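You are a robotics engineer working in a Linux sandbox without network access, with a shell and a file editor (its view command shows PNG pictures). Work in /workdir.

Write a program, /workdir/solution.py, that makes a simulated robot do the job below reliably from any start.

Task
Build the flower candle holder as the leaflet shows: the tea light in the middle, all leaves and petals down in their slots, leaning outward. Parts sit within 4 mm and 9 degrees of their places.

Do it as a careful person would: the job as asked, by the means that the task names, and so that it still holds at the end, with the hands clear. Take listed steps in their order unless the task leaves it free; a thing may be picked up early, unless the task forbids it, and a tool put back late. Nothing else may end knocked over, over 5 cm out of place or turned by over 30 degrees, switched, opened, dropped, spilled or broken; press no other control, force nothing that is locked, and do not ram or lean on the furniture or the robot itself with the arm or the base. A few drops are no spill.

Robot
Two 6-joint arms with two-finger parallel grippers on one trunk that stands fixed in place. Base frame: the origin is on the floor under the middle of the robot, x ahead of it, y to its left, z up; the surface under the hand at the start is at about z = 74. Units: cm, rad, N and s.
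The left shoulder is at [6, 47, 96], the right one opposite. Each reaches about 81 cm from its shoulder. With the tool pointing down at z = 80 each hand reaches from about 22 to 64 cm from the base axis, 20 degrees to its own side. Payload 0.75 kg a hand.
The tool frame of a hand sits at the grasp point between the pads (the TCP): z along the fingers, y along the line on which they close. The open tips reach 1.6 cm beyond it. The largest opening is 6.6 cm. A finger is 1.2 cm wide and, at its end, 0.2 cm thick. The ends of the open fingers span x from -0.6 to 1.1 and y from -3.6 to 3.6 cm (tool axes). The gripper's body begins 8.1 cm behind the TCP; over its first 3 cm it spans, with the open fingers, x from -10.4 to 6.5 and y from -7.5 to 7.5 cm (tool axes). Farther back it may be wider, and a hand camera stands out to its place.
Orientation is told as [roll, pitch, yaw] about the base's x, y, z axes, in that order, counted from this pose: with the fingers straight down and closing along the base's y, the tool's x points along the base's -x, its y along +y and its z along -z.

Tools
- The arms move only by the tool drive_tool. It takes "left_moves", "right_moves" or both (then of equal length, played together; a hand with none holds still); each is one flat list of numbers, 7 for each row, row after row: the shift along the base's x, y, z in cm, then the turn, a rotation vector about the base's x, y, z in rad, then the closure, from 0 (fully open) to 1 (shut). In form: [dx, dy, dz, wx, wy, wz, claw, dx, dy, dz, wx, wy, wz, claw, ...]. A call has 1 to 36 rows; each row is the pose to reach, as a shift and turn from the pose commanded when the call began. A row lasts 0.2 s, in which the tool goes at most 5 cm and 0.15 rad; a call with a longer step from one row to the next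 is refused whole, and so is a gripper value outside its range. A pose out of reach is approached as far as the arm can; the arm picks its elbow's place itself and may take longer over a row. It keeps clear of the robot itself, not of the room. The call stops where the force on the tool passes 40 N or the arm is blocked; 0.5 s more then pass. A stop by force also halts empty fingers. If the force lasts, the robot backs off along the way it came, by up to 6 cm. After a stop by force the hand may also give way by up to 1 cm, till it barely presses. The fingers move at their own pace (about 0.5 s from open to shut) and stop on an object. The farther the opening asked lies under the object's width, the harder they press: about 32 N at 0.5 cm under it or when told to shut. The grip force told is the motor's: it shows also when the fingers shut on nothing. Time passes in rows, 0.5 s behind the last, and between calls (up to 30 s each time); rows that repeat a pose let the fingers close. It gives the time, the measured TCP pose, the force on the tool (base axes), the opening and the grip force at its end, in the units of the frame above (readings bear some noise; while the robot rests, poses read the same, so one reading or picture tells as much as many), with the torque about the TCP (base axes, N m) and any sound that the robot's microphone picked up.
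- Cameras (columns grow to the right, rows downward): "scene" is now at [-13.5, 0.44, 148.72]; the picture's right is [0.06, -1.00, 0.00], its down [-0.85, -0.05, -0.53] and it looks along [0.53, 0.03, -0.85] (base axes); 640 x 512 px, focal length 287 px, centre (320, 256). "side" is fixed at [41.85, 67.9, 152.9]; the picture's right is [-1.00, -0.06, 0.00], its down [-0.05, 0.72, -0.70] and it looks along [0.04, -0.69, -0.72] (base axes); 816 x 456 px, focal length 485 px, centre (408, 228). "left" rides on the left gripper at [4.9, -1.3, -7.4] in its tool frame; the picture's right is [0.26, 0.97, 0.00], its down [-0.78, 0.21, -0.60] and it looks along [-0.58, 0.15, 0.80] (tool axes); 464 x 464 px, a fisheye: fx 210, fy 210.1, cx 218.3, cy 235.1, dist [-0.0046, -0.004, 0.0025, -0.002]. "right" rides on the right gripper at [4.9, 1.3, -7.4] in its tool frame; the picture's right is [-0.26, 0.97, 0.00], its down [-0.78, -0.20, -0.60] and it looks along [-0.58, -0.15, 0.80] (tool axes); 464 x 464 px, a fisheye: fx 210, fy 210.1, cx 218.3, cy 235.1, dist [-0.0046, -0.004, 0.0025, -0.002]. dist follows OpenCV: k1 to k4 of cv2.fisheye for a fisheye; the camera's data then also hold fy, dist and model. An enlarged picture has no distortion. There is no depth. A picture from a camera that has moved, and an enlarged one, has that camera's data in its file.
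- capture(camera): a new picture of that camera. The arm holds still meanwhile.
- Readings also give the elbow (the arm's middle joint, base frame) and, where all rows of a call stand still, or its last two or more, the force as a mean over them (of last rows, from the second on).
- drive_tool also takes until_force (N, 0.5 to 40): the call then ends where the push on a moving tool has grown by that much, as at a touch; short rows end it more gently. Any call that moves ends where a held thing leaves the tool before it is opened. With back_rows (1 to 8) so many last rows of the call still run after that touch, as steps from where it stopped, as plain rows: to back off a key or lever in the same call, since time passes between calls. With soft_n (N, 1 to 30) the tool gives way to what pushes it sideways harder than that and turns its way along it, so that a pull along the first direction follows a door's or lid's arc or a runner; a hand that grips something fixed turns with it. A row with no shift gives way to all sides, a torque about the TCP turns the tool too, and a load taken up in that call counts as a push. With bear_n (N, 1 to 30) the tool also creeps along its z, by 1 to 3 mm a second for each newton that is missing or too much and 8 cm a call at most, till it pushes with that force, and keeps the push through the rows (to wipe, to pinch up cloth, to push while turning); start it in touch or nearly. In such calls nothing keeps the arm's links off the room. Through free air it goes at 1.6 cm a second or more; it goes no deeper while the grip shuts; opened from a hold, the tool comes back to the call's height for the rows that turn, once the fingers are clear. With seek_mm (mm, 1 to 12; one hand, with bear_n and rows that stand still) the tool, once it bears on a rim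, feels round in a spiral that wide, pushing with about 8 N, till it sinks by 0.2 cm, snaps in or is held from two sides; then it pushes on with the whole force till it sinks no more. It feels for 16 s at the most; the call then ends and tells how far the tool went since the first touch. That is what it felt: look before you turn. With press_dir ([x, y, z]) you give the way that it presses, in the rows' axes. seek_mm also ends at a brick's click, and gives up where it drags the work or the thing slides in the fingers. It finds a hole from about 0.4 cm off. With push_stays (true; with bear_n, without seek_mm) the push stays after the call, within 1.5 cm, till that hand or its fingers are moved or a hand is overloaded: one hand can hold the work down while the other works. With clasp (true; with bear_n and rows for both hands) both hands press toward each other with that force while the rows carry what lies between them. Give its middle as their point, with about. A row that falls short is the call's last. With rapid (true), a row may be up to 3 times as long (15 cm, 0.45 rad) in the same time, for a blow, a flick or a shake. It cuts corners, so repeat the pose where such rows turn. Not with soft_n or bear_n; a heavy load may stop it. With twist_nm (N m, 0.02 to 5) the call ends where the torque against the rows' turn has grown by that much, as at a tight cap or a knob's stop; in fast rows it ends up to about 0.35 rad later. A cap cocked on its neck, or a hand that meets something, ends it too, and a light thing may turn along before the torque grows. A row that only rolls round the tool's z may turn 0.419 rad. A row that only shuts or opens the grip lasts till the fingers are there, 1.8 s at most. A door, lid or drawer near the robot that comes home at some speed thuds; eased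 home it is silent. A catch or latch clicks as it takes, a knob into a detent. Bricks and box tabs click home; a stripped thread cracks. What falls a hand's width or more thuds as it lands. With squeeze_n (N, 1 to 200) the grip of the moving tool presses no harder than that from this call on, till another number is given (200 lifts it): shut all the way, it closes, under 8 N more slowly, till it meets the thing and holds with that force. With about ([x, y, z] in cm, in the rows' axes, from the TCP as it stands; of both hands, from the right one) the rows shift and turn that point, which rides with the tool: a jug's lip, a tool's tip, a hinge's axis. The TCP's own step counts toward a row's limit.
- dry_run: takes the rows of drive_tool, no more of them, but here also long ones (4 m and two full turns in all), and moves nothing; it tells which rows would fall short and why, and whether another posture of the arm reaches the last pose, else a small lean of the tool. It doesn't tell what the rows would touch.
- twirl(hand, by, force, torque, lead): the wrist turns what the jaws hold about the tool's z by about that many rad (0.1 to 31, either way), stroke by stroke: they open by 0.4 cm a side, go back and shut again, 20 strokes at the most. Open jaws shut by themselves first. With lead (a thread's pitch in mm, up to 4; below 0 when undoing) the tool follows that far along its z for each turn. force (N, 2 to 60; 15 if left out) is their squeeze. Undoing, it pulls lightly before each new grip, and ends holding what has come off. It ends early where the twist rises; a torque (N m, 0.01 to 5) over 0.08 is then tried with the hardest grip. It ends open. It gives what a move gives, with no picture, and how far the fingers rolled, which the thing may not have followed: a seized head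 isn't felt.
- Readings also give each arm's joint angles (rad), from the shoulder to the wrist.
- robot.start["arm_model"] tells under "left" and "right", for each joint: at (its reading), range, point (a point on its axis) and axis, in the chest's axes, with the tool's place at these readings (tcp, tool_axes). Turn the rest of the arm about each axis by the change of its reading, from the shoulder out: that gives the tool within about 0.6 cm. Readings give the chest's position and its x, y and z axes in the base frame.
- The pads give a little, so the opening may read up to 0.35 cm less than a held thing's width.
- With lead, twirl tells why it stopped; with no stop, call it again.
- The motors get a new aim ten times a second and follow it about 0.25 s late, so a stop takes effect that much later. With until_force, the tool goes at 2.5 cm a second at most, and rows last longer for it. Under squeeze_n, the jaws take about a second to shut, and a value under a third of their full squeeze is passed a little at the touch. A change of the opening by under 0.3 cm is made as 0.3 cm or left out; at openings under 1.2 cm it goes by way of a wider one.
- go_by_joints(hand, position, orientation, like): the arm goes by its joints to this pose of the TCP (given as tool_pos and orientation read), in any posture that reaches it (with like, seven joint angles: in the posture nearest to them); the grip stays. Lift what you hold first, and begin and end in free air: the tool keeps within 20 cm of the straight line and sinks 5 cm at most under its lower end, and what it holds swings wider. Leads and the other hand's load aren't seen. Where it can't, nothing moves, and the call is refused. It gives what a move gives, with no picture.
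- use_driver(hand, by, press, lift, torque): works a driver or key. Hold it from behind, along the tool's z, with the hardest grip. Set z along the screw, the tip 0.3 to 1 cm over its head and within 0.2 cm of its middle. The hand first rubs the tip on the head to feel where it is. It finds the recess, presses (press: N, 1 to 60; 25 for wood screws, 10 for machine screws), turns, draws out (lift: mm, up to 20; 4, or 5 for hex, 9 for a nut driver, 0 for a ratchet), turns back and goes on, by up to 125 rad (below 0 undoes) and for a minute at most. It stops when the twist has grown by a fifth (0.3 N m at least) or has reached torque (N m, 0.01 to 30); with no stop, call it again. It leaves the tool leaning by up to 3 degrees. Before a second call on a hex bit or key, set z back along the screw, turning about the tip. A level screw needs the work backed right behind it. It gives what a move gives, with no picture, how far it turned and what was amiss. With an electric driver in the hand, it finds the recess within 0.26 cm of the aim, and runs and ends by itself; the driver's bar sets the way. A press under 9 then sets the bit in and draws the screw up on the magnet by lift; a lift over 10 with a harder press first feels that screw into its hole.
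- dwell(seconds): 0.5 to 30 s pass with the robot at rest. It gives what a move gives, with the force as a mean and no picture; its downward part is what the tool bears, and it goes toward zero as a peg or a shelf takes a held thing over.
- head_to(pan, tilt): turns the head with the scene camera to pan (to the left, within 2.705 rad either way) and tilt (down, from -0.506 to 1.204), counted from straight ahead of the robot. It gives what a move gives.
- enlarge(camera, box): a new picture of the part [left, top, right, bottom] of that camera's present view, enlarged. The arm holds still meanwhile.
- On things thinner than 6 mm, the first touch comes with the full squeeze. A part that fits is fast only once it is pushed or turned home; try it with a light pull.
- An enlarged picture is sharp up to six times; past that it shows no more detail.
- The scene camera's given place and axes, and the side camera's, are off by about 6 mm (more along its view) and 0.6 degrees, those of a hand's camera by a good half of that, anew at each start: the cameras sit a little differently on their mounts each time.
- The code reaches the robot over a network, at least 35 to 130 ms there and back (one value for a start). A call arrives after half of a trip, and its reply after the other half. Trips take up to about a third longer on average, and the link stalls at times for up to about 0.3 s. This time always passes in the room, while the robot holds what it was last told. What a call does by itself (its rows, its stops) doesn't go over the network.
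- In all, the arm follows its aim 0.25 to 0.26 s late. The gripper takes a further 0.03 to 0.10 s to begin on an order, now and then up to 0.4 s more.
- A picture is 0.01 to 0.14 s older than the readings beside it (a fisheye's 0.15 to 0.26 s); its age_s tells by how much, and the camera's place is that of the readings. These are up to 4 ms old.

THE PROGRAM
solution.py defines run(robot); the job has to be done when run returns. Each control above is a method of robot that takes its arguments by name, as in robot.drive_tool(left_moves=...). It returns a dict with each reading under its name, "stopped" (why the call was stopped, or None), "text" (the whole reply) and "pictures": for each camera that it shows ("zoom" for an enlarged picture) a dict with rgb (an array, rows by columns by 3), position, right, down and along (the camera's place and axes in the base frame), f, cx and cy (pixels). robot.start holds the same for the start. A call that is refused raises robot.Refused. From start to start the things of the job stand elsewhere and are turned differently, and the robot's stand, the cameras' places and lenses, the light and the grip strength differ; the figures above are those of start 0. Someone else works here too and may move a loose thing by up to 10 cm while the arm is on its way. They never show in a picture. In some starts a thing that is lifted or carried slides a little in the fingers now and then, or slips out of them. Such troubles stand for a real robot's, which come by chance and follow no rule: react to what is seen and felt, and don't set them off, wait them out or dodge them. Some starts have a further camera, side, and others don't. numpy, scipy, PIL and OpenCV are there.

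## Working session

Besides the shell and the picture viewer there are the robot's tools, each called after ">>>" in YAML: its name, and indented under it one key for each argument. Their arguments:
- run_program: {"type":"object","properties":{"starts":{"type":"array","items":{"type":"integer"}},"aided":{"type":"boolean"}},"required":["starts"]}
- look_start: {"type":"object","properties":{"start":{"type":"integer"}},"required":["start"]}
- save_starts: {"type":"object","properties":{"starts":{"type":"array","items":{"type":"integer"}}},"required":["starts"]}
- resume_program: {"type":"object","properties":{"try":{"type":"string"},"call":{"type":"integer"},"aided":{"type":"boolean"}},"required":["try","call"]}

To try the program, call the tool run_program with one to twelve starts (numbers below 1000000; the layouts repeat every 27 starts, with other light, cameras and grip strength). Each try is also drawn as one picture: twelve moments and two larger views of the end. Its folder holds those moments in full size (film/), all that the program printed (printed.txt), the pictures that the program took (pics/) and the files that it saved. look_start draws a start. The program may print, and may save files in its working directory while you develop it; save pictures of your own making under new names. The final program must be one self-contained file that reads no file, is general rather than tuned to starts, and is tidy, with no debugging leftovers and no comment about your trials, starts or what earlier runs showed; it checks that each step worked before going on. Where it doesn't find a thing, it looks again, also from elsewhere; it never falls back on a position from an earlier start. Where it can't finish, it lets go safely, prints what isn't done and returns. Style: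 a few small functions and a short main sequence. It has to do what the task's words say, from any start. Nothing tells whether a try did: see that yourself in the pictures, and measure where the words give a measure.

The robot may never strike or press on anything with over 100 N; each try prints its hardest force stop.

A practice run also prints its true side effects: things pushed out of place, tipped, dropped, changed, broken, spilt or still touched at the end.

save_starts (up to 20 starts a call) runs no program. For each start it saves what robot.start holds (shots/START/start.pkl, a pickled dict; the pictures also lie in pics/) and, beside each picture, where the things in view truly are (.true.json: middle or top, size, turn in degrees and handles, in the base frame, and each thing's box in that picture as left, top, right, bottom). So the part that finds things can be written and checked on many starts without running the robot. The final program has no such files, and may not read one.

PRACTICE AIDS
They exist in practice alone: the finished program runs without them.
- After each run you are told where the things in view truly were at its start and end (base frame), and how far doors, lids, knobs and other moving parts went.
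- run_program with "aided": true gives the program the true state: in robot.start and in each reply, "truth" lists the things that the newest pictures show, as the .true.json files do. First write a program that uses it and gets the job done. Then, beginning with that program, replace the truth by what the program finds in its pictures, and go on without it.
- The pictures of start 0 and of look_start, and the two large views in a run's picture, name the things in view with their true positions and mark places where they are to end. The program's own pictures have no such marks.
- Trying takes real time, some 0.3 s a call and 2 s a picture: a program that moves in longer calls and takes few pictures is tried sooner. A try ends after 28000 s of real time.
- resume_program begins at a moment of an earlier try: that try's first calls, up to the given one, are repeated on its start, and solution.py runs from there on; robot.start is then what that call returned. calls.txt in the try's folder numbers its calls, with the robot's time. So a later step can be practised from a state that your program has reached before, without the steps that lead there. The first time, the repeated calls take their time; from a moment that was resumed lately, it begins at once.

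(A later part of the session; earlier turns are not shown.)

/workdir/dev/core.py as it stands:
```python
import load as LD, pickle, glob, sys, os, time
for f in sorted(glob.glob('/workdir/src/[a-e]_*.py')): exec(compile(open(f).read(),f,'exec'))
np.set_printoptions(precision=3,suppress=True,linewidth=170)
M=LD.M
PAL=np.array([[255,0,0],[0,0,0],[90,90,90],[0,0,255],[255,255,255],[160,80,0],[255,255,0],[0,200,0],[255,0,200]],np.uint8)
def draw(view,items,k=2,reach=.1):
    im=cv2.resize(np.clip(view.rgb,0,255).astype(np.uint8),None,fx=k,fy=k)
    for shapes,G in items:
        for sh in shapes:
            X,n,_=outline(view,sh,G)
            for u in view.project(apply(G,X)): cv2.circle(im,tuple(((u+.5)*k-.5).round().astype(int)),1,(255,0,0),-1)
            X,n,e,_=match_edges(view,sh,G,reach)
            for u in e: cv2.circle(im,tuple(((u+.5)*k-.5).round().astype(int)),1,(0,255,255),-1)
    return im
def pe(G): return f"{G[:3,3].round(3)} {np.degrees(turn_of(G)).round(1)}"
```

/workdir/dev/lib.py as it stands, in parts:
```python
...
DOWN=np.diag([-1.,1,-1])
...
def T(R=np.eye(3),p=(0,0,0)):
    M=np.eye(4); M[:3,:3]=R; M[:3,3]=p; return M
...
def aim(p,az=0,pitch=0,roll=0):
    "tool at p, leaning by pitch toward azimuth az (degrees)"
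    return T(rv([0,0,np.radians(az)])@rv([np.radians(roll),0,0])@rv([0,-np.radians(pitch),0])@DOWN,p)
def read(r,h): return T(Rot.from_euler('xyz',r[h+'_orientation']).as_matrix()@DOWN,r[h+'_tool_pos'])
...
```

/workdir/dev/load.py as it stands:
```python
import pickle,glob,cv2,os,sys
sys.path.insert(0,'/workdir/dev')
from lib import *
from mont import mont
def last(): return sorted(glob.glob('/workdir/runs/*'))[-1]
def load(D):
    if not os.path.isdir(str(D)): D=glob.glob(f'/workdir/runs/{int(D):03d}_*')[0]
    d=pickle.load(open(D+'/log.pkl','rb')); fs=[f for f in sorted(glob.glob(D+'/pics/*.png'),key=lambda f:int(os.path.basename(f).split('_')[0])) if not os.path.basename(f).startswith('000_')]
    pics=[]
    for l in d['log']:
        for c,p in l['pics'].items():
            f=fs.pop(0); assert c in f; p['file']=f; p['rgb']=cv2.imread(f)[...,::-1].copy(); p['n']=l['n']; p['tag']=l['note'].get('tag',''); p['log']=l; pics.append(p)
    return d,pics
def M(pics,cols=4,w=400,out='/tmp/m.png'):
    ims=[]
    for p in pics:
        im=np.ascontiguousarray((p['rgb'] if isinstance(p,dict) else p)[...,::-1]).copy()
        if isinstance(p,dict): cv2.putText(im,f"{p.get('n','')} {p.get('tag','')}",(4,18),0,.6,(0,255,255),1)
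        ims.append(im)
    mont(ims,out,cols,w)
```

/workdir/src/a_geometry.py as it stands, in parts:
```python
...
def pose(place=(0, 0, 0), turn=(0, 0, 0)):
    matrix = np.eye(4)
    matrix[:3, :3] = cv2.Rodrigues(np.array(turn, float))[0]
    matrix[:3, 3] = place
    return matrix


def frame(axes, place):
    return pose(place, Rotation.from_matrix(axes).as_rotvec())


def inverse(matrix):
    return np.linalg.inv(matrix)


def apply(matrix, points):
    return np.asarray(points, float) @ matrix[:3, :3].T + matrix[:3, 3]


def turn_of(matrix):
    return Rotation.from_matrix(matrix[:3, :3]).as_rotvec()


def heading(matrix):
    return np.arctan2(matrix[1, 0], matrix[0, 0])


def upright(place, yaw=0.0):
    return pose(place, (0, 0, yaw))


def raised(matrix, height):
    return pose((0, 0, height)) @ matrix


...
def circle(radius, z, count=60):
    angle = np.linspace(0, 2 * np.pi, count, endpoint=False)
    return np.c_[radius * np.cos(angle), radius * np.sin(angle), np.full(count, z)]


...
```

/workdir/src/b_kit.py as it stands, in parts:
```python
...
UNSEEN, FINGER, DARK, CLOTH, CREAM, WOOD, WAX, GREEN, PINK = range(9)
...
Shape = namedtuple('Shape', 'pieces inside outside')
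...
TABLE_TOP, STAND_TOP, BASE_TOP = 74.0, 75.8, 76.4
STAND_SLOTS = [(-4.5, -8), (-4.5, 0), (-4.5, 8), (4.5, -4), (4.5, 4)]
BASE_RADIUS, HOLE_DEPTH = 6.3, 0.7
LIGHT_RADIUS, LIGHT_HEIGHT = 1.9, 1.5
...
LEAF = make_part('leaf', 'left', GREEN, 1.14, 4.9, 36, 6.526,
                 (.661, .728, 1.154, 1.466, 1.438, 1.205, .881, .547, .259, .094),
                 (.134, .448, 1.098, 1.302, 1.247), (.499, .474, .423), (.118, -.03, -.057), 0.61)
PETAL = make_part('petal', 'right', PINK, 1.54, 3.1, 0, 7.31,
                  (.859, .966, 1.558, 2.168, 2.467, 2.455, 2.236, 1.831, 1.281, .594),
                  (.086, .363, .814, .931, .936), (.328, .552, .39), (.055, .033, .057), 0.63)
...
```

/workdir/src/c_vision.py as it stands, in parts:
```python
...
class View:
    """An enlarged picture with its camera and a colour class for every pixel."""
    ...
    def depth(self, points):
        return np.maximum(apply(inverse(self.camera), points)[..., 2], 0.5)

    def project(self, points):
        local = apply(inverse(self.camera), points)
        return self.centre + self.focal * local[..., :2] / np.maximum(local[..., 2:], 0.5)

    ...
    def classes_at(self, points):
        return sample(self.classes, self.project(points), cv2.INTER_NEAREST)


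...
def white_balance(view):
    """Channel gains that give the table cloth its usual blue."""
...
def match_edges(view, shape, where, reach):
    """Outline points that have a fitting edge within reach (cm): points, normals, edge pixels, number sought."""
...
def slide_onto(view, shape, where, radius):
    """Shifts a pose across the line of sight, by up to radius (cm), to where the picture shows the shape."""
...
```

View /tmp/m.png

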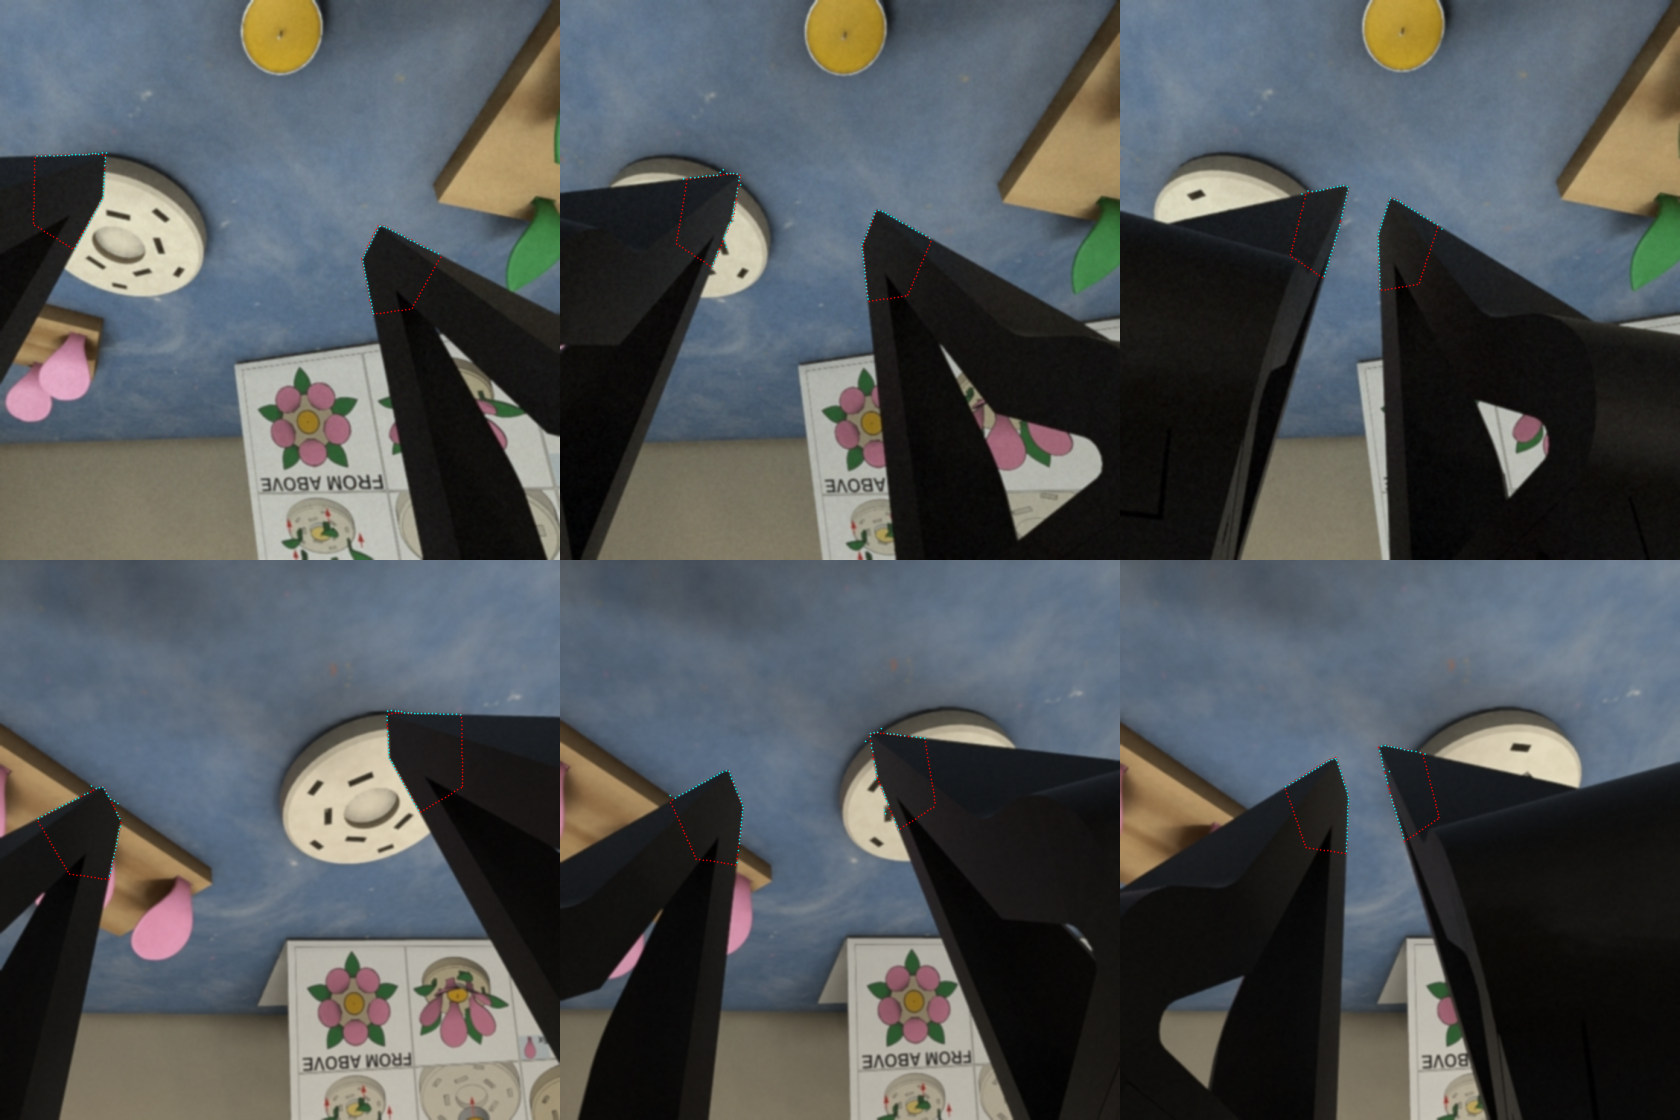

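```bash
cd /workdir/dev; cat > fittab.py <<'EOF'
from core import *
from scipy.optimize import least_squares
d,P=LD.load(7); P={p['n']:p for p in P}
def shape(part,t,w,L): return part.shape._replace(pieces=[box((-t/2,t/2),(-w/2,w/2),(-L,0))]+part.shape.pieces[1:])
out=[]
for part,groups in((LEAF,[(23,26),(30,),(33,),(36,),(39,)]),(PETAL,[(70,73)])):
    gain=white_balance(View(P[groups[0][0]]))*0+1
    l=[l for l in d['log'] if l['n']<groups[0][0] and 'cmd' in l['note']][-1]; tool=LD.read(l['reply'],part.hand)
    G=tool@pose((0,0,.7))@inverse(aim(part.waist,0,23))
    C0=View(P[groups[0][0]]).camera
    for gq in groups:
        V=[View(P[n],gain) for n in gq]; G=V[0].camera@inverse(C0)@G; C0=V[0].camera
        if gq==groups[0]: G=slide_onto(V[0],part.shape,G,1)
        G,s=fit(V[:1],[part.shape],G,(8,20,8,.5,.5,.5),(.8,.6,.4,.3,.2,.1,.05),part.waist)
        G,s=fit(V,[part.shape],G,(8,20,8,.5,.5,.5),(.1,.05,.03,.03),part.waist)
        print(part.name,gq,round(s,2),pe(inverse(tool@inverse(View(P[groups[0][0]]).camera)@V[0].camera)@G@aim(part.waist,0,23)))
        if len(V)>1:
            for L in(1.1,1.2,1.3,1.4,1.5):
                sh=shape(part,.44,part.tab,L); H,s=fit(V,[sh],G,(8,20,8,.5,.5,.5),(.1,.05,.03,.03),part.waist); r=[]
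                for v in V:
                    X,n,e,_=match_edges(v,sh,H,.05); g=((e-v.project(apply(H,X)))*n).sum(1); r.append(np.abs(g).mean())
                    if v is V[1]: r+=[np.median(g[(X[:,2]<-.1)&(X[:,2]>-L+.05)])*v.depth(H[:3,3])/v.focal]
                print('  L',L,round(s,2),np.round(r,3),pe(inverse(G)@H))
        out+=[draw(v,[([part.shape],G)]) for v in V]
M(out,4,460)
EOF
time python fittab.py; python - <<'EOF'
import json,glob
th=json.load(open(glob.glob('/workdir/shots/0/pics/*scene*.true.json')[0]))['things']
for t in th:
    if 'clay' in t['name']: print(t)
EOF
```

```text
leaf (23, 26) 0.67 [-0.103 -0.129  0.667] [-3.1 -6.9  2.2]
  L 1.1 0.74 [0.424 1.453 0.031] [-0.136 -0.015  0.175] [0.2 2.8 0.4]
  L 1.2 0.73 [0.506 1.256 0.005] [-0.064 -0.007  0.081] [0.1 1.3 0.2]
  L 1.3 0.68 [0.652 1.267 0.005] [ 0.     0.    -0.001] [-0. -0.  0.]
  L 1.4 0.64 [0.711 1.495 0.005] [ 0.053  0.006 -0.06 ] [-0.  -1.1 -0.1]
  L 1.5 0.59 [0.795 1.699 0.006] [ 0.101  0.012 -0.116] [-0.1 -2.2 -0.3]
leaf (30,) 0.67 [-1.402  0.324  0.087] [-1.8 -2.4  1.4]
leaf (33,) 0.65 [-1.381  0.929  0.288] [-5.9 18.4  0.7]
leaf (36,) 0.66 [-1.142  1.883  0.96 ] [-11.3  39.1  -0.2]
leaf (39,) 0.63 [-1.329  2.073  0.99 ] [-13.7  43.7   0.8]
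petal (70, 73) 0.56 [-0.112 -0.241  0.512] [-1.1 -6.6  0.2]
  L 1.1 0.61 [0.549 0.933 0.015] [-0.082  0.014  0.075] [0.3 1.7 0.3]
  L 1.2 0.57 [0.616 0.798 0.013] [-0.041  0.007  0.037] [0.2 0.8 0.1]
  L 1.3 0.54 [0.66  1.073 0.013] [0.002 0.002 0.001] [-0.   0.1  0. ]
  L 1.4 0.53 [0.668 1.227 0.013] [ 0.046 -0.002 -0.032] [-0.3 -0.4 -0.2]
  L 1.5 0.53 [0.657 0.951 0.012] [ 0.083 -0.007 -0.064] [-0.4 -1.  -0.3]
{'name': 'clay leaf', 'centre': [44.0, 34.1, 77.0], 'size': [3.0, 4.8, 5.2], 'yaw': -89.0, 'tilt': 3, 'foot_top_z': [74.3, 79.7], 'box': [220, 207, 230, 226]}
{'name': 'clay leaf', 'centre': [44.2, 26.1, 77.0], 'size': [3.0, 4.8, 5.2], 'yaw': -89.0, 'tilt': 3, 'foot_top_z': [74.3, 79.7], 'box': [245, 208, 255, 227]}
{'name': 'clay leaf', 'centre': [44.4, 18.1, 77.0], 'size': [3.0, 4.8, 5.2], 'yaw': -89.0, 'tilt': 3, 'foot_top_z': [74.3, 79.7], 'box': [270, 208, 280, 228]}
{'name': 'clay leaf', 'centre': [53.1, 30.3, 77.0], 'size': [3.0, 4.8, 5.2], 'yaw': -89.0, 'tilt': 3, 'foot_top_z': [74.3, 79.7], 'box': [238, 187, 247, 205]}
{'name': 'clay leaf', 'centre': [53.3, 22.3, 77.0], 'size': [3.0, 4.8, 5.2], 'yaw': -89.0, 'tilt': 3, 'foot_top_z': [74.3, 79.7], 'box': [262, 188, 271, 206]}
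{'name': 'clay petal', 'centre': [59.5, -15.7, 77.8], 'size': [5.0, 4.5, 6.9], 'yaw': -117.0, 'tilt': 3, 'foot_top_z': [74.3, 81.4], 'box': [372, 177, 388, 198]}
{'name': 'clay petal', 'centre': [55.9, -22.9, 77.9], 'size': [5.0, 4.5, 6.9], 'yaw': -117.0, 'tilt': 3, 'foot_top_z': [74.3, 81.4], 'box': [395, 191, 410, 207]}
{'name': 'clay petal', 'centre': [52.3, -30.0, 77.8], 'size': [5.0, 4.5, 6.9], 'yaw': -117.0, 'tilt': 3, 'foot_top_z': [74.3, 81.4], 'box': [417, 194, 434, 216]}
{'name': 'clay petal', 'centre': [65.8, -23.4, 77.8], 'size': [5.0, 4.5, 6.9], 'yaw': -117.0, 'tilt': 3, 'foot_top_z': [74.3, 81.4]}
{'name': 'clay petal', 'centre': [62.2, -30.5, 77.8], 'size': [5.0, 4.5, 6.9], 'yaw': -117.0, 'tilt': 3, 'foot_top_z': [74.3, 81.4], 'box': [415, 173, 431, 194]}
real	0m2.086s
user	0m2.147s
sys	0m0.117s
```

View /tmp/m.png

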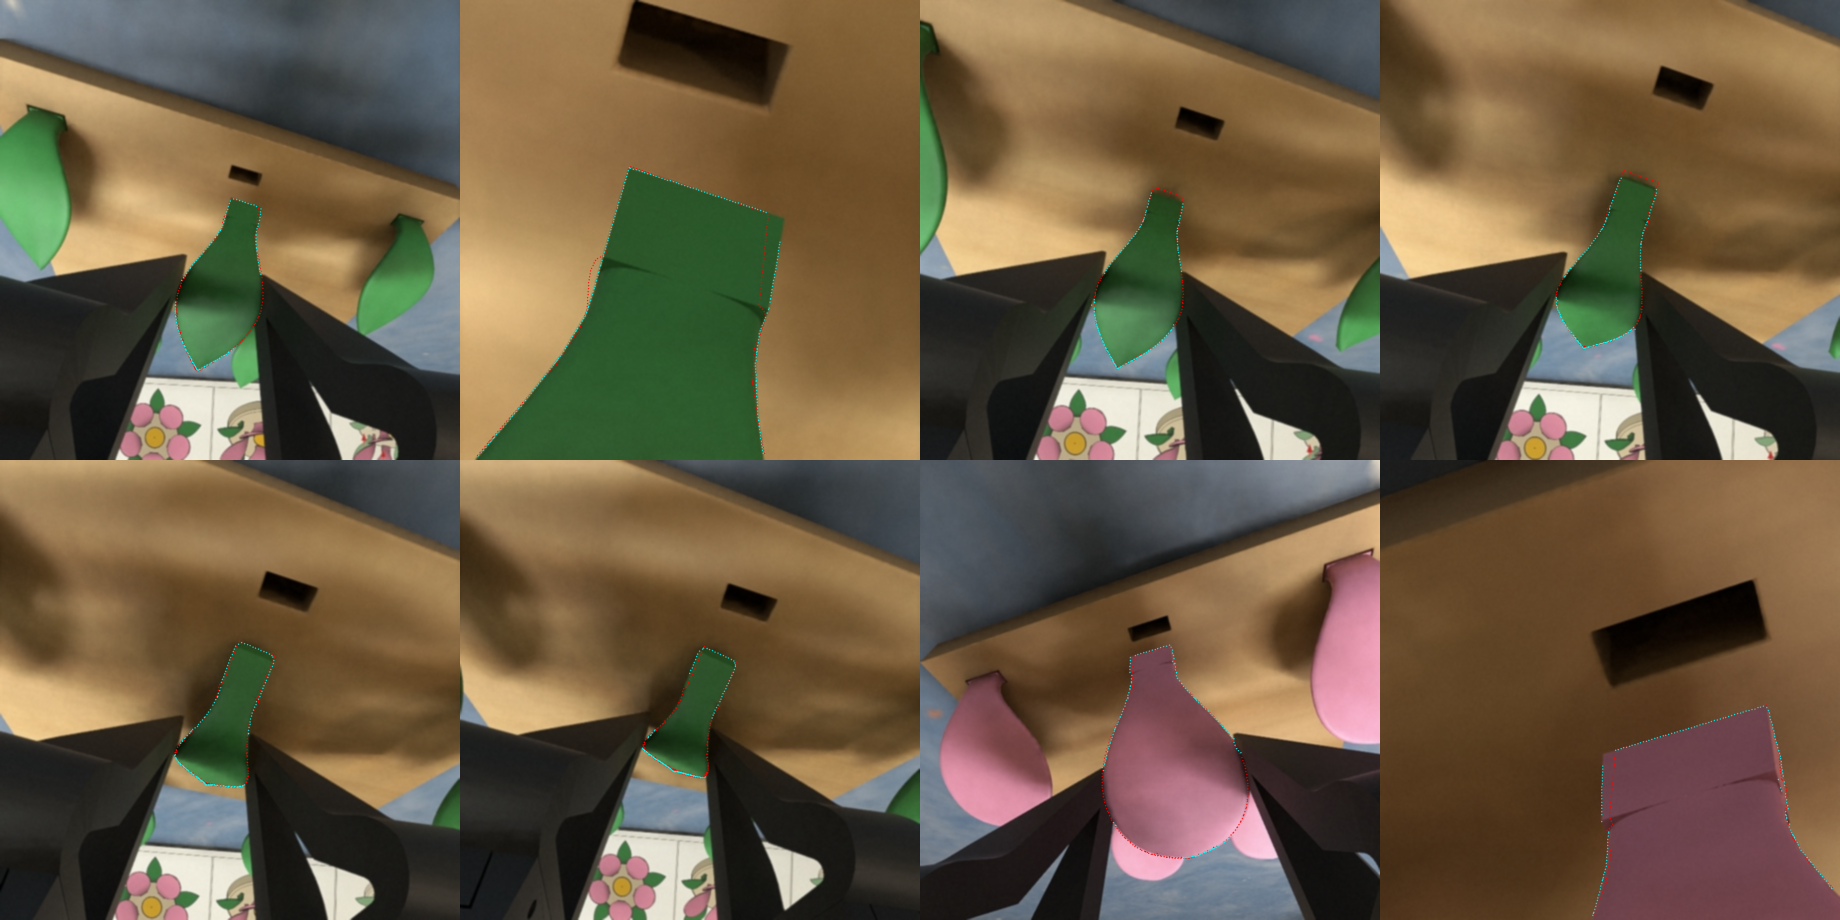

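```bash
cd /workdir/src; cat >> b_kit.py <<'EOF'

def fingertips(opening):
    tip = np.array([(-.2, 0, 1.58), (.8, 0, 1.58), (-.2, .16, 1.58), (.8, .16, 1.58),
                    (-.75, .15, 0), (.95, .15, 0), (-.4, .95, 0), (1.12, .87, 0)]) + (0, opening / 2, 0)
    return Shape([tip, tip * (1, -1, 1)], [FINGER, DARK], [CLOTH, CREAM, WOOD, WAX, GREEN, PINK])

EOF
cat > d_arm.py <<'EOF'

# ---------------------------------------------------------------- arms

UPPER_ARM, FOREARM, HAND = np.array([5.955, 0, 30.0]), 30.0, 19.98
CRANK = np.arctan2(UPPER_ARM[0], UPPER_ARM[2])
LOWEST = np.array([-3.05, -1.81, CRANK + 0.1, -3.05, 0.1, -3.05])
HIGHEST = np.array([3.05, 1.22, 3.1, 3.05, 2.19, 3.05])
FRICTION = np.array([2.0, 14.0, 5.0, 2.0, 3.5, 2.0]) / 1000
FULL_OPENING, TRAVEL_HEIGHT = 6.6, 92.0
WIDE_BOX = [100, 45, 340, 285]


class Trouble(Exception):
    """A step did not work out."""


class Arm:
    """One arm with its gripper and hand camera; makes up for the sag and friction of its soft joints."""

    def __init__(self, robot, hand):
        self.robot, self.hand, self.reading = robot, hand, robot.start
        self.side = 1 if hand == 'left' else -1
        self.shoulder = np.add(robot.start['arm_model'][hand]['point'][1], robot.start['chest position'])
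        self.lens = robot.start['pictures'][hand]
        self.command, self.sag, self.claw = self.angles, np.zeros(6), 0.0
        self.gain, self.mount = 1.0, np.zeros(3)

    @property
    def tool(self):
        turn = Rotation.from_euler('xyz', self.reading[self.hand + '_orientation']).as_matrix()
        return frame(turn @ DOWN, self.reading[self.hand + '_tool_pos'])

    @property
    def angles(self):
        return self.solve(self.tool)

    @property
    def opening(self):
        return self.reading[self.hand + '_width']

    def forward(self, q):
        return (upright(self.shoulder, q[0]) @ pose(turn=(0, q[1], 0)) @ pose(UPPER_ARM, (0, q[2], 0))
                @ upright((0, 0, FOREARM), q[3]) @ pose(turn=(0, q[4], 0)) @ upright((0, 0, HAND), q[5]))

    def solve(self, tool):
        """Joint angles for a tool pose, elbow up; the arm comes out straight if the pose is too far."""
        x, y, z = tool[:3, 3] - HAND * tool[:3, 2] - self.shoulder
        upper = np.linalg.norm(UPPER_ARM)
        bend = np.arccos(min(1, (x * x + y * y + z * z - upper ** 2 - FOREARM ** 2) / (2 * upper * FOREARM)))
        lean = np.arctan2(np.hypot(x, y), z) - np.arctan2(FOREARM * np.sin(bend), upper + FOREARM * np.cos(bend))
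        waist = np.arctan2(y, x)
        wrist = (pose(turn=(0, 0, waist)) @ pose(turn=(0, lean + bend, 0))).T[:3, :3] @ tool[:3, :3]
        return np.array([waist, lean - CRANK, bend + CRANK, np.arctan2(wrist[1, 2], wrist[0, 2]),
                         np.arccos(min(1, wrist[2, 2])), np.arctan2(wrist[2, 1], -wrist[2, 0])])

    def strain(self, tool):
        """How awkward a pose is: 0 if easy, about 1 near a limit, infinite beyond one."""
        q = self.solve(tool)
        room = np.minimum(q - LOWEST, HIGHEST - q)
        if room.min() < 0.02:
            return np.inf
        return np.sum(np.maximum(0, 1 - room / (0.1, 0.1, 0.6, 0.2, 0.4, 0.2)) ** 2) * 2

    def play(self, path, hold=1, **options):
        """Drives through a list of joint commands."""
        path = [np.clip(q, LOWEST, HIGHEST) for q in path + path[-1:] * hold]
        for first in range(0, len(path), 36):
            begin, rows = self.forward(self.command), []
            for q in path[first:first + 36]:
                tool = self.forward(q)
                rows += [*(tool - begin)[:3, 3], *turn_of(tool @ inverse(begin)), self.claw]
            self.reading = self.robot.drive_tool(**{self.hand + '_moves': [float(v) for v in rows]}, **options)
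            self.command = q
            if self.reading['stopped']:
                self.command = self.angles
                raise Trouble(f"{self.hand} arm stopped: {self.reading['stopped']}")

    def line_to(self, q, pace):
        """Joint commands from the present one to q, with the tool's height changing evenly."""
        shares = np.linspace(0, 1, 13)
        tools = [self.forward(self.command + (q - self.command) * share) for share in shares]
        longest = max(max(np.linalg.norm((b - a)[:3, 3]) / pace, np.linalg.norm(turn_of(b @ inverse(a))) / 0.12)
                      for a, b in zip(tools, tools[1:]))
        path = []
        for share in np.linspace(0, 1, int(longest * 12) + 2)[1:]:
            between = self.command + (q - self.command) * share
            sunk = np.interp(share, (0, 1), (tools[0][2, 3], tools[-1][2, 3])) - self.forward(between)[2, 3]
            between[:3] = self.solve(raised(self.forward(between), max(0, sunk)))[:3]
            path.append(between)
        return path

    def move_joints(self, q, pace=3.5, **options):
        """Brings the joints to q; those that are as good as there are left alone."""
        way = np.sign(q - self.angles) * (np.abs(q - self.angles) > 0.0006)
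        command = np.where(way, q + self.sag + way * FRICTION, self.command)
        self.play(self.line_to(np.clip(command, LOWEST, HIGHEST), pace), **options)
        self.sag = np.where(way, (self.command - self.angles - way * FRICTION).clip(-0.06, 0.06), self.sag)

    def move(self, tool, pace=3.5, within=np.inf):
        """Brings the tool to a pose, correcting until it is within so many cm."""
        if self.strain(tool) == np.inf:
            raise Trouble(f'{self.hand} arm cannot reach {tool[:3, 3].round(1)}')
        for _ in range(5):
            self.move_joints(self.solve(tool), pace)
            if np.linalg.norm((self.tool - tool)[:3, 3]) < within:
                break

    def rise(self, height=TRAVEL_HEIGHT):
        """Straight up, as far as the arm's reach allows."""
        if self.tool[2, 3] < height - 1:
            self.move_joints(self.solve(raised(self.tool, height - self.tool[2, 3])), 2.5)

    def travel(self, tool):
        """Up, across and down to a pose."""
        self.rise()
        self.move_joints(self.solve(raised(tool, max(0, TRAVEL_HEIGHT - tool[2, 3]))))
        if tool[2, 3] < TRAVEL_HEIGHT:
            self.move(tool, 2.5)

    def park(self):
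        rest = aim((30, 48 * self.side, 100), 0, 20)
        if np.linalg.norm((self.tool - rest)[:3, 3]) > 5:
            self.travel(rest)

    def open(self, opening=FULL_OPENING):
        self.claw = max(0.0, 1 - opening / FULL_OPENING)
        self.play([self.command], hold=2)

    def shut(self, force):
        self.claw = 1.0
        self.play([self.command], hold=5, squeeze_n=force)

    def look(self, window=WIDE_BOX):
        return View(self.robot.enlarge(camera=self.hand, box=window)['pictures']['zoom'], self.gain, self.mount)

    def look_closely(self, view, point, half=32):
        """A narrow picture round a point of an earlier view."""
        x, y, z = apply(inverse(view.camera), point)
        scale = self.lens['f'] * np.arctan2(np.hypot(x, y), z) / np.hypot(x, y)
        u, v = np.clip((self.lens['cx'] + scale * x, self.lens['cy'] + scale * y), 60, 400)
        return self.look([int(u - half), int(v - half), int(u + half), int(v + half)])

    def calibrate(self):
        """Fixes the commanded pose, then finds the camera's colour cast and its place relative to the fingers."""
        spot = aim((38, 14 * self.side, 94), -30 * self.side, 15)
        self.reading = self.robot.go_by_joints(
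            hand=self.hand, position=spot[:3, 3].tolist(),
            orientation=Rotation.from_matrix(spot[:3, :3] @ DOWN).as_euler('xyz').tolist())
        self.command = self.solve(spot)
        self.open()
        picture = self.robot.enlarge(camera=self.hand, box=[120, 120, 340, 340])['pictures']['zoom']
        self.gain = white_balance(View(picture))
        view = View(picture, self.gain)
        seen, _ = fit([view], [fingertips(self.opening)], self.tool, (.1, .1, .1, .5, .5, .5),
                      (1.0, .8, .6, .4, .3, .2, .1, .05))
        self.mount = view.camera[:3, :3].T @ (self.tool - seen)[:3, 3]

EOF
cat > e_find.py <<'EOF'

# ---------------------------------------------------------------- finding things

CELL = 0.25
MAP = np.stack(np.meshgrid(np.arange(24, 80, CELL), np.arange(-52, 52, CELL), indexing='ij'), -1)
Survey = namedtuple('Survey', 'base light light_placed parts clutter')


def from_above(view, height):
    """The picture's colour classes on a map of the table at a given height."""
    return view.classes_at(np.dstack([MAP, np.full(MAP.shape[:2], height)]))


def share_in_ring(classes, colours, inner, outer):
    offsets = np.arange(-int(outer / CELL), int(outer / CELL) + 1) * CELL
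    radius = np.hypot(offsets[:, None], offsets)
    ring = ((radius >= inner) & (radius <= outer)).astype(np.float32)
    return cv2.filter2D(np.isin(classes, colours).astype(np.float32), -1, ring / ring.sum())


def peak(scores, height, least):
    if scores.max() < least:
        return None
    return np.r_[MAP[np.unravel_index(scores.argmax(), scores.shape)], height]


def spot_base(view):
    top = from_above(view, BASE_TOP)
    return peak(share_in_ring(top, [CREAM, DARK, WAX, GREEN, PINK], 0, BASE_RADIUS)
                + 0.5 * share_in_ring(top, [WAX], 0, LIGHT_RADIUS)
                - share_in_ring(top, [CREAM], 7.5, 9), BASE_TOP, 0.6)


def spot_light(view):
    height = TABLE_TOP + LIGHT_HEIGHT
    top = from_above(view, height)
    return peak(share_in_ring(top, [WAX], 0, LIGHT_RADIUS) - share_in_ring(top, [CREAM, GREEN, PINK], 2.8, 4),
                height, 0.35)


def shows(view, part, where):
    return np.mean(view.classes_at(apply(where, part.blade)) == part.colour)


def spot_stock(view, part):
    """Poses of the parts of one kind that stand in their stand."""
    top = from_above(view, STAND_TOP)
    wood = cv2.morphologyEx((top == WOOD).astype(np.uint8), cv2.MORPH_OPEN, np.ones((3, 3), np.uint8))
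    count, blobs = cv2.connectedComponents(cv2.dilate(wood, np.ones((9, 9), np.uint8)) | (top == part.colour))
    best = []
    for blob in range(1, count):
        cells = MAP[(blobs == blob) & (wood == 1)]
        if len(cells) * CELL ** 2 < 60:
            continue
        middle, (length, width), angle = cv2.minAreaRect(cells.astype(np.float32))
        for turn in (0, 180):
            stand = upright((*middle, STAND_TOP), np.radians(angle + turn + 90 * (length > width)))
            places = [stand @ pose((*slot, 0), (0, np.radians(3), 0)) for slot in STAND_SLOTS]
            best = max(best, [place for place in places if shows(view, part, place) > 0.4],
                       key=lambda found: sum(shows(view, part, place) for place in found))
    return best


def survey(robot):
    """Where things lie, roughly, as the head camera shows them."""
    picture = robot.enlarge(camera='scene', box=[150, 150, 490, 400])['pictures']['zoom']
    view = View(picture, white_balance(View(picture)))
    base = spot_base(view)
    placed = base is not None and np.mean(view.classes_at(base + circle(0.8, 0.8)) == WAX) > 0.5
    return Survey(base, None if placed else spot_light(view), placed,
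                  {part.name: spot_stock(view, part) for part in (LEAF, PETAL)},
                  MAP[from_above(view, STAND_TOP) == WOOD])

EOF
cd ../dev; cat > tsurvey.py <<'EOF'
from core import *
import json
class Fake:
    def __init__(s,p): s.p=p
    def enlarge(s,**k): return {'pictures':{'zoom':s.p}}
for s in(2,3,5,6,9,10,17,24):
    d,P=LD.load(f'/workdir/runs/011_start{s}'); t=time.time(); S=survey(Fake(P[1])); tr=P[1]['log']['reply']['truth']
    g=lambda n:[x for x in tr if x['name']==n]
    print(s,round(time.time()-t,2),'base',(S.base-g('flower base')[0]['centre'])[:2],'light',(S.light-g('yellow tea light')[0]['centre'])[:2],S.light_placed)
    for part in(LEAF,PETAL):
        C=np.array([x['centre'] for x in g('clay '+part.name)]); E=[apply(G,(2.15,0,1.5)) for G in S.parts[part.name]]
        print('   ',len(E),[(e-C[np.linalg.norm(C-e,axis=1).argmin()])[:2].round(1).tolist() for e in E],round(np.degrees(heading(S.parts[part.name][0]))-g('clay '+part.name)[0]['yaw']-90,1))
    class R: start=d['start']|{'pictures':{'left':0,'right':0}}
    for h,p in(('left',P[2]),('right',P[5])):
        A=Arm(R,h); print('   ',np.abs(A.forward(A.angles)-A.tool).max().round(4),A.angles,R.start[h+'_joint angles']) if s==2 else 0
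        view=View(p,white_balance(View(p))); n=p['log']['note']
        seen,sh=fit([view],[fingertips(n['w'])],n['tool'],(.1,.1,.1,.5,.5,.5),(1.0,.8,.6,.4,.3,.2,.1,.05)); print('    mount',view.camera[:3,:3].T@(n['tool']-seen)[:3,3],round(sh,2),end='')
    print()
EOF
python tsurvey.py
```

```text
2 0.1 base [-0.2  -0.65] light [ 0.05 -0.8 ] False
    5 [[-0.2, -0.9], [-0.2, -0.8], [-0.3, -0.8], [-0.2, -0.8], [-0.2, -0.8]] 0.3
    5 [[0.8, -0.8], [0.7, -0.8], [0.6, -0.9], [0.7, -0.8], [0.6, -0.8]] 0.4
    0.0 [-0.705  0.118  1.528 -0.     1.507 -0.705] [0.705, 0.117, 0.0, 1.529, 0.0, 1.508, 0.703]
    mount [-0.146 -0.148 -0.487] 0.59    0.0 [1.053 0.269 1.226 0.    1.66  1.053] [1.052, 0.269, 0.0, 1.227, 0.0, 1.66, 1.052]
    mount [-0.101  0.484 -0.4  ] 0.55
3 0.09 base [0.45 1.25] light [1.55 1.5 ] False
    5 [[1.7, 1.8], [1.8, 1.7], [1.8, 1.7], [1.7, 1.7], [1.8, 1.7]] -0.9
    5 [[1.1, 1.1], [1.3, 1.0], [1.4, 0.8], [1.0, 0.8], [1.2, 0.7]] -2.1
    mount [0.009 0.689 0.058] 0.58    mount [-0.088  0.37   0.315] 0.53
5 0.09 base [0.85 0.5 ] light [1.3 0.8] False
    5 [[1.4, 1.1], [1.4, 1.1], [1.5, 1.1], [1.4, 1.1], [1.5, 1.0]] -0.0
    5 [[1.5, 0.4], [1.5, 0.4], [1.6, 0.4], [1.6, 0.4], [1.5, 0.4]] -0.3
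    mount [ 0.071 -0.308  0.462] 0.56    mount [ 0.063  0.011 -0.274] 0.57
6 0.08 base [ 0.85 -1.1 ] light [ 1.6 -1. ] False
    5 [[1.4, -0.7], [1.4, -0.8], [1.5, -0.8], [1.4, -0.8], [1.4, -0.9]] -0.0
    5 [[1.7, -1.3], [1.7, -1.3], [1.6, -1.3], [1.7, -1.2], [1.6, -1.2]] -0.0
    mount [ 0.077 -0.336 -0.041] 0.59    mount [-0.353  0.065 -0.585] 0.6
9 0.09 base [-1.6  -0.95] light [-1.25 -1.05] False
    5 [[-1.3, -1.2], [-1.3, -1.3], [-1.3, -1.2], [-1.3, -1.3], [-1.3, -1.3]] 0.3
    5 [[-1.6, -0.7], [-1.4, -0.9], [-1.1, -1.0], [-1.7, -1.1], [-1.4, -1.2]] -2.0
    mount [ 0.448 -0.156 -0.095] 0.55    mount [0.034 0.102 0.027] 0.55
10 0.08 base [-0.7  -0.05] light [-0.3 -0.2] False
    5 [[-0.4, -0.4], [-0.4, -0.4], [-0.4, -0.4], [-0.4, -0.4], [-0.4, -0.4]] 0.1
    5 [[-0.3, 0.5], [-0.2, 0.5], [-0.2, 0.6], [-0.2, 0.6], [-0.3, 0.5]] 0.1
    mount [0.32  0.228 0.357] 0.58    mount [0.092 0.363 0.477] 0.6
17 0.08 base [-0.2 -0.5] light [ 0.3  -0.55] False
    5 [[0.2, -1.0], [0.2, -0.9], [0.1, -0.9], [0.2, -0.9], [0.1, -0.9]] 0.0
    5 [[0.6, -0.3], [0.5, -0.3], [0.5, -0.3], [0.6, -0.4], [0.5, -0.4]] 0.1
    mount [ 0.053 -0.274  0.259] 0.61    mount [-0.063  0.155 -0.031] 0.56
24 0.08 base [-1.8   1.95] light [-0.9   1.65] False
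    5 [[-1.2, 1.4], [-1.2, 1.4], [-1.2, 1.4], [-1.2, 1.4], [-1.2, 1.5]] -0.2
    5 [[-2.1, 2.8], [-2.3, 2.8], [-2.4, 2.8], [-2.2, 2.9], [-2.3, 2.9]] 1.0
    mount [-0.097 -0.077  0.096] 0.56    mount [-0.393  0.041  0.117] 0.58
```

```bash
cd /workdir/src; cat > f_pick.py <<'EOF'

# ---------------------------------------------------------------- taking parts

GRIP_DEPTH, PAD_MIDDLE = 0.75, 0.25
GRIPS = list(itertools.product((10, 14, 18, 22, 26, 30, 34, 38), (0, -8, 8, -15, 15), (0, -7, 7, -14, 14)))


def grip_pose(part, pitch, roll, twist):
    """The tool's pose in a part's frame, with the pads on the blade's edges where it is widest."""
    return aim(part.waist, 0, pitch, roll, twist) @ pose((-PAD_MIDDLE, 0, -GRIP_DEPTH))


def best_grip(arm, part, source, target):
    """Cost and pose of the easiest grip with which a part gets from one place to another."""
    best = np.inf, None
    for cost, grip in sorted(((p - 22) ** 2 / 100 + r * r / 80 + t * t / 150, (p, r, t)) for p, r, t in GRIPS):
        if cost >= best[0]:
            break
        hold = grip_pose(part, *grip)
        for place, height in itertools.product((source, target), (0, 6)):
            if cost < best[0]:
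                cost += arm.strain(raised(place, height) @ hold) / 2
        if cost < best[0]:
            best = cost, hold
    return best


def see_standing(arm, part, guess, radius, earlier=()):
    """The pose of a part that stands in a slot, and the view that shows it."""
    view, blade = arm.look(), part.shape._replace(pieces=part.shape.pieces[1:])
    start = slide_onto(view, blade, guess, radius)
    reaches = (0.8, 0.6, 0.4, 0.3, 0.2, 0.1, 0.05) if radius > 1 else (0.3, 0.2, 0.1, 0.05)
    where, share = fit([view], [blade], start, (1, 1, 2, 3, 3, 3), reaches, part.waist)
    trace('stand', where, share=share, moved=(where - guess)[:3, 3], view=view, shapes=[blade])
    if share < 0.45:
        raise Trouble(f'the {part.name} is not where it was')
    return where


def see_held(arm, part, guess, views):
    """The pose of a held part."""
    where, share = fit(views[:1], [part.shape], guess, (2, 4, 2, .3, .3, .3), (0.4, 0.3, 0.2, 0.1), part.waist)
    where, share = fit(views, [part.shape], where, (2, 4, 2, .3, .3, .3), (0.1, 0.05, 0.03), part.waist, guess)
    trace('held', where, share=share, rel=inverse(guess) @ where, view=views[0], shapes=[part.shape])
    return where


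def take_part(arm, part, source, target):
    """Draws a part out of its stand; returns the tool's pose in the part's frame."""
    hold = best_grip(arm, part, source, target)[1]
    arm.open()
    arm.travel(raised(source, 7) @ hold)
    source = see_standing(arm, part, source, 5)
    hold = best_grip(arm, part, source, target)[1]
    arm.move(raised(source, 3) @ hold, within=0.3)
    source = see_standing(arm, part, source, 1)
    arm.move(source @ hold, 1, within=0.2)
    source = see_standing(arm, part, source, 0.6)
    arm.move(source @ hold, 1, within=0.1)
    trace('grip', inverse(source @ hold) @ arm.tool)
    arm.shut(20)
    trace('shut', None, width=arm.opening)
    hold = inverse(source) @ arm.tool
    arm.move(raised(arm.tool, 3), 0.5)
    return hold

EOF
cd ../dev; cat > dbg.py <<'EOF'

import pickle, time, traceback
np.set_printoptions(precision=2,suppress=True,linewidth=200)
LOG=[]; NOTES=[]; PIC=[0]
class Spy:
    def __init__(s,robot): s.r=robot; s.start=robot.start; s.Refused=robot.Refused
    def __getattr__(s,name):
        def f(**k):
            r=getattr(s.r,name)(**k)
            LOG.append(dict(n=len(LOG)+1,call=name,args=k,reply={a:b for a,b in r.items() if a!='pictures'},pics={c:{a:b for a,b in p.items() if a!='rgb'} for c,p in r['pictures'].items()},note={}))
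            odd=[a for a in r if 'reach' in a or 'short' in a]
            if odd or r.get('stopped'): print(len(LOG),'!!',odd,r.get('stopped'))
            return r
        return f
_vi=View.__init__
def _init(s,picture,gain=1.0,mount=(0,0,0)):
    _vi(s,picture,gain,mount); s.n=len(LOG)
    if LOG: LOG[-1]['note'].update(gain=gain,mount=mount)
View.__init__=_init
_pl=Arm.play
def _play(s,path,*a,**k):
    q0=s.angles
    try: _pl(s,path,*a,**k)
    finally: LOG[-1]['note'].update(hand=s.hand,cmd=s.command.copy(),q=s.angles,q0=q0,tool=s.tool)
Arm.play=_play
def trace(tag,G=None,view=None,shapes=None,**k):
    f=lambda v:(f"{v[:3,3]} {np.degrees(turn_of(v)).round(1)}" if getattr(v,'shape',0)==(4,4) else f'{v:.2f}' if isinstance(v,float) else str(v))
    print(len(LOG),tag,'' if G is None else f(G),*[f'{a}={f(v)}' for a,v in k.items()])
    NOTES.append(dict(n=len(LOG),tag=tag,G=G,view=getattr(view,'n',None),shapes=shapes and [tuple(x) for x in shapes],**k))
_run=run
def run(robot):
    try: _run(Spy(robot))
    except Exception: traceback.print_exc(); print(traceback.format_exc())
    finally:
        print('calls',len(LOG),'pictures',sum(len(l['pics']) for l in LOG),'clock',[l['reply'].get('clock') for l in LOG if 'clock' in l['reply']][-1:],'cpu',round(time.process_time()))
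        pickle.dump(dict(start={a:b for a,b in robot.start.items() if a!='pictures'},log=LOG,notes=NOTES),open('log.pkl','wb'))
EOF
cat > e7.py <<'EOF'

def run(robot):
    arms={h:Arm(robot,h) for h in('left','right')}
    for a in arms.values(): a.calibrate(); a.park()
    robot.head_to(pan=0,tilt=.9); S=survey(robot)
    for part in(LEAF,PETAL):
        A=arms[part.hand]; B=arms['right' if part is LEAF else 'left']; sg=A.side
        tg=upright((38,0,80),-sg*1.0)
        src=min(S.parts[part.name],key=lambda s:best_grip(A,part,s,tg)[0])
        hold=take_part(A,part,src,tg)
        def own():
            v=A.look(); G=A.tool@inverse(hold); c=A.look_closely(v,apply(G,(0,0,-.5))); G=see_held(A,part,G,[v,c]); trace('own',G,view=v); return G
        G=own(); hold=inverse(G)@A.tool
        B.travel(aim((38,-sg*16,89),sg*90,58))
        for az,pitch in((0,0),(-45,0),(-90,0),(-135,0),(180-20,0),(45,0),(90,0),(60,25),(-60,-20)):
            A.move(upright((38,sg*2,88),np.radians(sg*az))@pose(turn=(0,np.radians(pitch),0))@hold if A.strain(upright((38,sg*2,88),np.radians(sg*az))@pose(turn=(0,np.radians(pitch),0))@hold)<99 else A.tool)
            G=A.tool@inverse(hold)
            if az==0: v=B.look()
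            c=B.look_closely(v,apply(G,(1.2,0,1.2)),50); trace('other',G,view=c,part=part.name)
        own()
        B.park()
        A.travel(upright((33,sg*12,78),0)@hold); A.open(); A.park()
    A=arms['right']; b=S.base
    for az in(57,30,85):
        A.travel(aim(b+(0,0,4),az,33)); v=A.look(); trace('base',pose(b),view=v)
        if az==57:
            for d in((-3,0,0),(0,-3,0),(3,0,0),(0,3,0),(-3,-3,0)): trace('close',None,view=A.look_closely(v,b+d,45))
    A.park(); survey(robot)
EOF
cat > mk.sh <<'EOF'
#!/bin/sh
# usage: mk.sh [experiment.py]  -> debug build
cd /workdir; cat src/[a-z]_*.py $(for f in "$@"; do echo dev/$f; done) dev/dbg.py > solution.py; python -m py_compile solution.py
EOF
./mk.sh e7.py
```

```text
(no output)
```

>>> run_program:
  starts: [0]
  aided: true

```text
start 0: the program ran to its end; ended at 183 s after 123 calls; force stops 0; side effects: none; picture: runs/012_start0/film.png
truly, at the start (base frame, cm): flower base middle [50.5, -2.2, 75.2], turned -96.0 degrees; yellow tea light middle [36.7, -0.3, 74.7], turned -90.0 degrees; clay leaf middle [44.0, 34.1, 77.0], turned -89.0 degrees; clay leaf middle [44.2, 26.1, 77.0], turned -89.0 degrees; clay leaf middle [44.4, 18.1, 77.0], turned -89.0 degrees; clay leaf middle [53.1, 30.3, 77.0], turned -89.0 degrees; clay leaf middle [53.3, 22.3, 77.0], turned -89.0 degrees; clay petal middle [59.5, -15.7, 77.8], turned -117.0 degrees; clay petal middle [55.9, -22.9, 77.9], turned -117.0 degrees; clay petal middle [52.3, -30.0, 77.8], turned -117.0 degrees; clay petal middle [65.8, -23.4, 77.8], turned -117.0 degrees; clay petal middle [62.2, -30.5, 77.8], turned -117.0 degrees; leaf stand middle [46.5, 26.1, 74.9], turned -89.0 degrees
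truly, at the end (base frame, cm): flower base middle [50.5, -2.2, 75.2], turned -96.0 degrees; yellow tea light middle [36.7, -0.3, 74.7], turned -90.0 degrees; clay leaf middle [44.0, 34.4, 77.0], turned -89.0 degrees; clay leaf middle [44.1, 26.4, 77.0], turned -89.0 degrees; clay leaf middle [36.7, 8.3, 75.6], turned 95.0 degrees; clay leaf middle [53.0, 30.5, 77.0], turned -89.0 degrees; clay leaf middle [53.1, 22.5, 77.0], turned -89.0 degrees; clay petal middle [59.2, -15.9, 77.9], turned -117.0 degrees; clay petal middle [55.6, -23.0, 77.9], turned -117.0 degrees; clay petal middle [37.2, -12.1, 74.2], turned -94.0 degrees; clay petal middle [65.4, -23.5, 77.9], turned -117.0 degrees; clay petal middle [61.8, -30.6, 77.9], turned -117.0 degrees; leaf stand middle [46.3, 26.4, 74.9], turned -89.0 degrees
4 stand [42.77 19.14 75.87] [ 1.7  3.2 -4.5] share=0.91 moved=[0.52 0.77 0.07]
16 stand [42.57 18.78 75.72] [ 2.8  3.2 -4.6] share=0.91 moved=[-0.2  -0.36 -0.15]
20 stand [42.62 18.48 75.67] [ 3.2  2.2 -4.3] share=0.68 moved=[ 0.05 -0.3  -0.05]
25 grip [-0.14 -0.06 -0.06] [ 0.2 -0.2  0.5]
26 shut  width=2.81
29 held [42.85 18.68 78.01] [ 5.4 -3.8 -5. ] share=0.70 rel=[ 0.42  0.11 -0.19] [ 2.3 -6.5 -0.4]
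29 own [42.85 18.68 78.01] [ 5.4 -3.8 -5. ]
34 other [38.17  2.07 88.37] [-0.3 -0.5 -0.1] part=leaf
36 other [37.98  1.92 87.45] [  0.3   0.5 -44.7] part=leaf
38 other [37.92  1.97 88.69] [  0.1  -0.6 -90. ] part=leaf
40 other [38.03  2.06 87.98] [  -0.2   -0.3 -135.2] part=leaf
42 other [38.05  2.06 87.99] [  -0.2   -0.3 -135.2] part=leaf
44 other [37.98  2.06 87.76] [ 0.5  0.4 45.3] part=leaf
46 other [38.    1.9  88.15] [-0.4 -0.3 89.7] part=leaf
48 other [38.05  1.95 87.57] [-12.5  22.7  59.3] part=leaf
50 other [38.03  2.07 88.17] [-10.7 -18.4 -59.2] part=leaf
52 held [38.1   2.06 88.08] [-11.  -18.1 -59. ] share=0.73 rel=[ 0.01  0.06 -0.1 ] [-0.3  0.1  0.2]
52 own [38.1   2.06 88.08] [-11.  -18.1 -59. ]
63 stand [ 50.79 -29.45  75.88] [ -0.3   3.5 -25.5] share=0.90 moved=[ 0.35 -1.16  0.08]
65 stand [ 50.61 -29.26  75.74] [ -0.6   3.8 -24.7] share=0.75 moved=[-0.18  0.19 -0.15]
67 stand [ 50.55 -29.06  75.83] [ -1.3   3.9 -24.3] share=0.73 moved=[-0.07  0.2   0.1 ]
69 grip [0.06 0.01 0.01] [-0.  0.  0.]
70 shut  width=4.84
73 held [ 50.78 -29.24  78.04] [ -1.7  -2.  -23.7] share=0.64 rel=[ 0.49  0.02 -0.15] [ 1.3 -6.5  0.5]
73 own [ 50.78 -29.24  78.04] [ -1.7  -2.  -23.7]
78 other [38.18 -2.1  88.55] [ 0.6 -0.8 -0.1] part=petal
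80 other [38.03 -1.8  87.35] [-0.5  0.7 44.9] part=petal
82 other [38.02 -2.07 87.99] [ 0.1 -0.2 90.2] part=petal
84 other [38.   -2.01 88.7 ] [ -0.2  -1.  134.9] part=petal
86 other [38.11 -2.07 88.03] [  -0.1   -0.1 -160.3] part=petal
89 other [37.99 -1.99 87.17] [ -0.7   0.2 -44.7] part=petal
91 other [37.99 -1.81 89.05] [  1.1   0.2 -90. ] part=petal
93 other [37.81 -2.3  87.06] [ 11.9  22.7 -59.6] part=petal
95 other [37.99 -2.08 88.18] [ 10.4 -18.5  59.6] part=petal
97 held [37.93 -2.05 88.22] [ 10.4 -18.6  59.2] share=0.69 rel=[0.02 0.07 0.03] [-0.  -0.1 -0.4]
97 own [37.93 -2.05 88.22] [ 10.4 -18.6  59.2]
107 base [50.25 -1.75 76.4 ] [0. 0. 0.]
108 close 
109 close 
110 close 
111 close 
112 close 
116 base [50.25 -1.75 76.4 ] [0. 0. 0.]
120 base [50.25 -1.75 76.4 ] [0. 0. 0.]
calls 123 pictures 46 clock [183.1] cpu 3
```

```bash
cd /workdir/dev; cat >> core.py <<'EOF'
def run(no):
    d,P=LD.load(no); V={}
    for p in P:
        if 'gain' in p['log']['note']: V[p['n']]=p
    class Views(dict):
        def __missing__(s,n): p=V[n]; s[n]=View(p,p['log']['note']['gain'],p['log']['note']['mount']); s[n].raw=p; return s[n]
    return d,Views()
EOF
python -c "
from core import *
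d,V=run(12)
N=[n for n in d['notes'] if n['tag'] in('other',)]
M([V[n['view']].raw for n in N],6,300)
"
```

```text
(no output)
```

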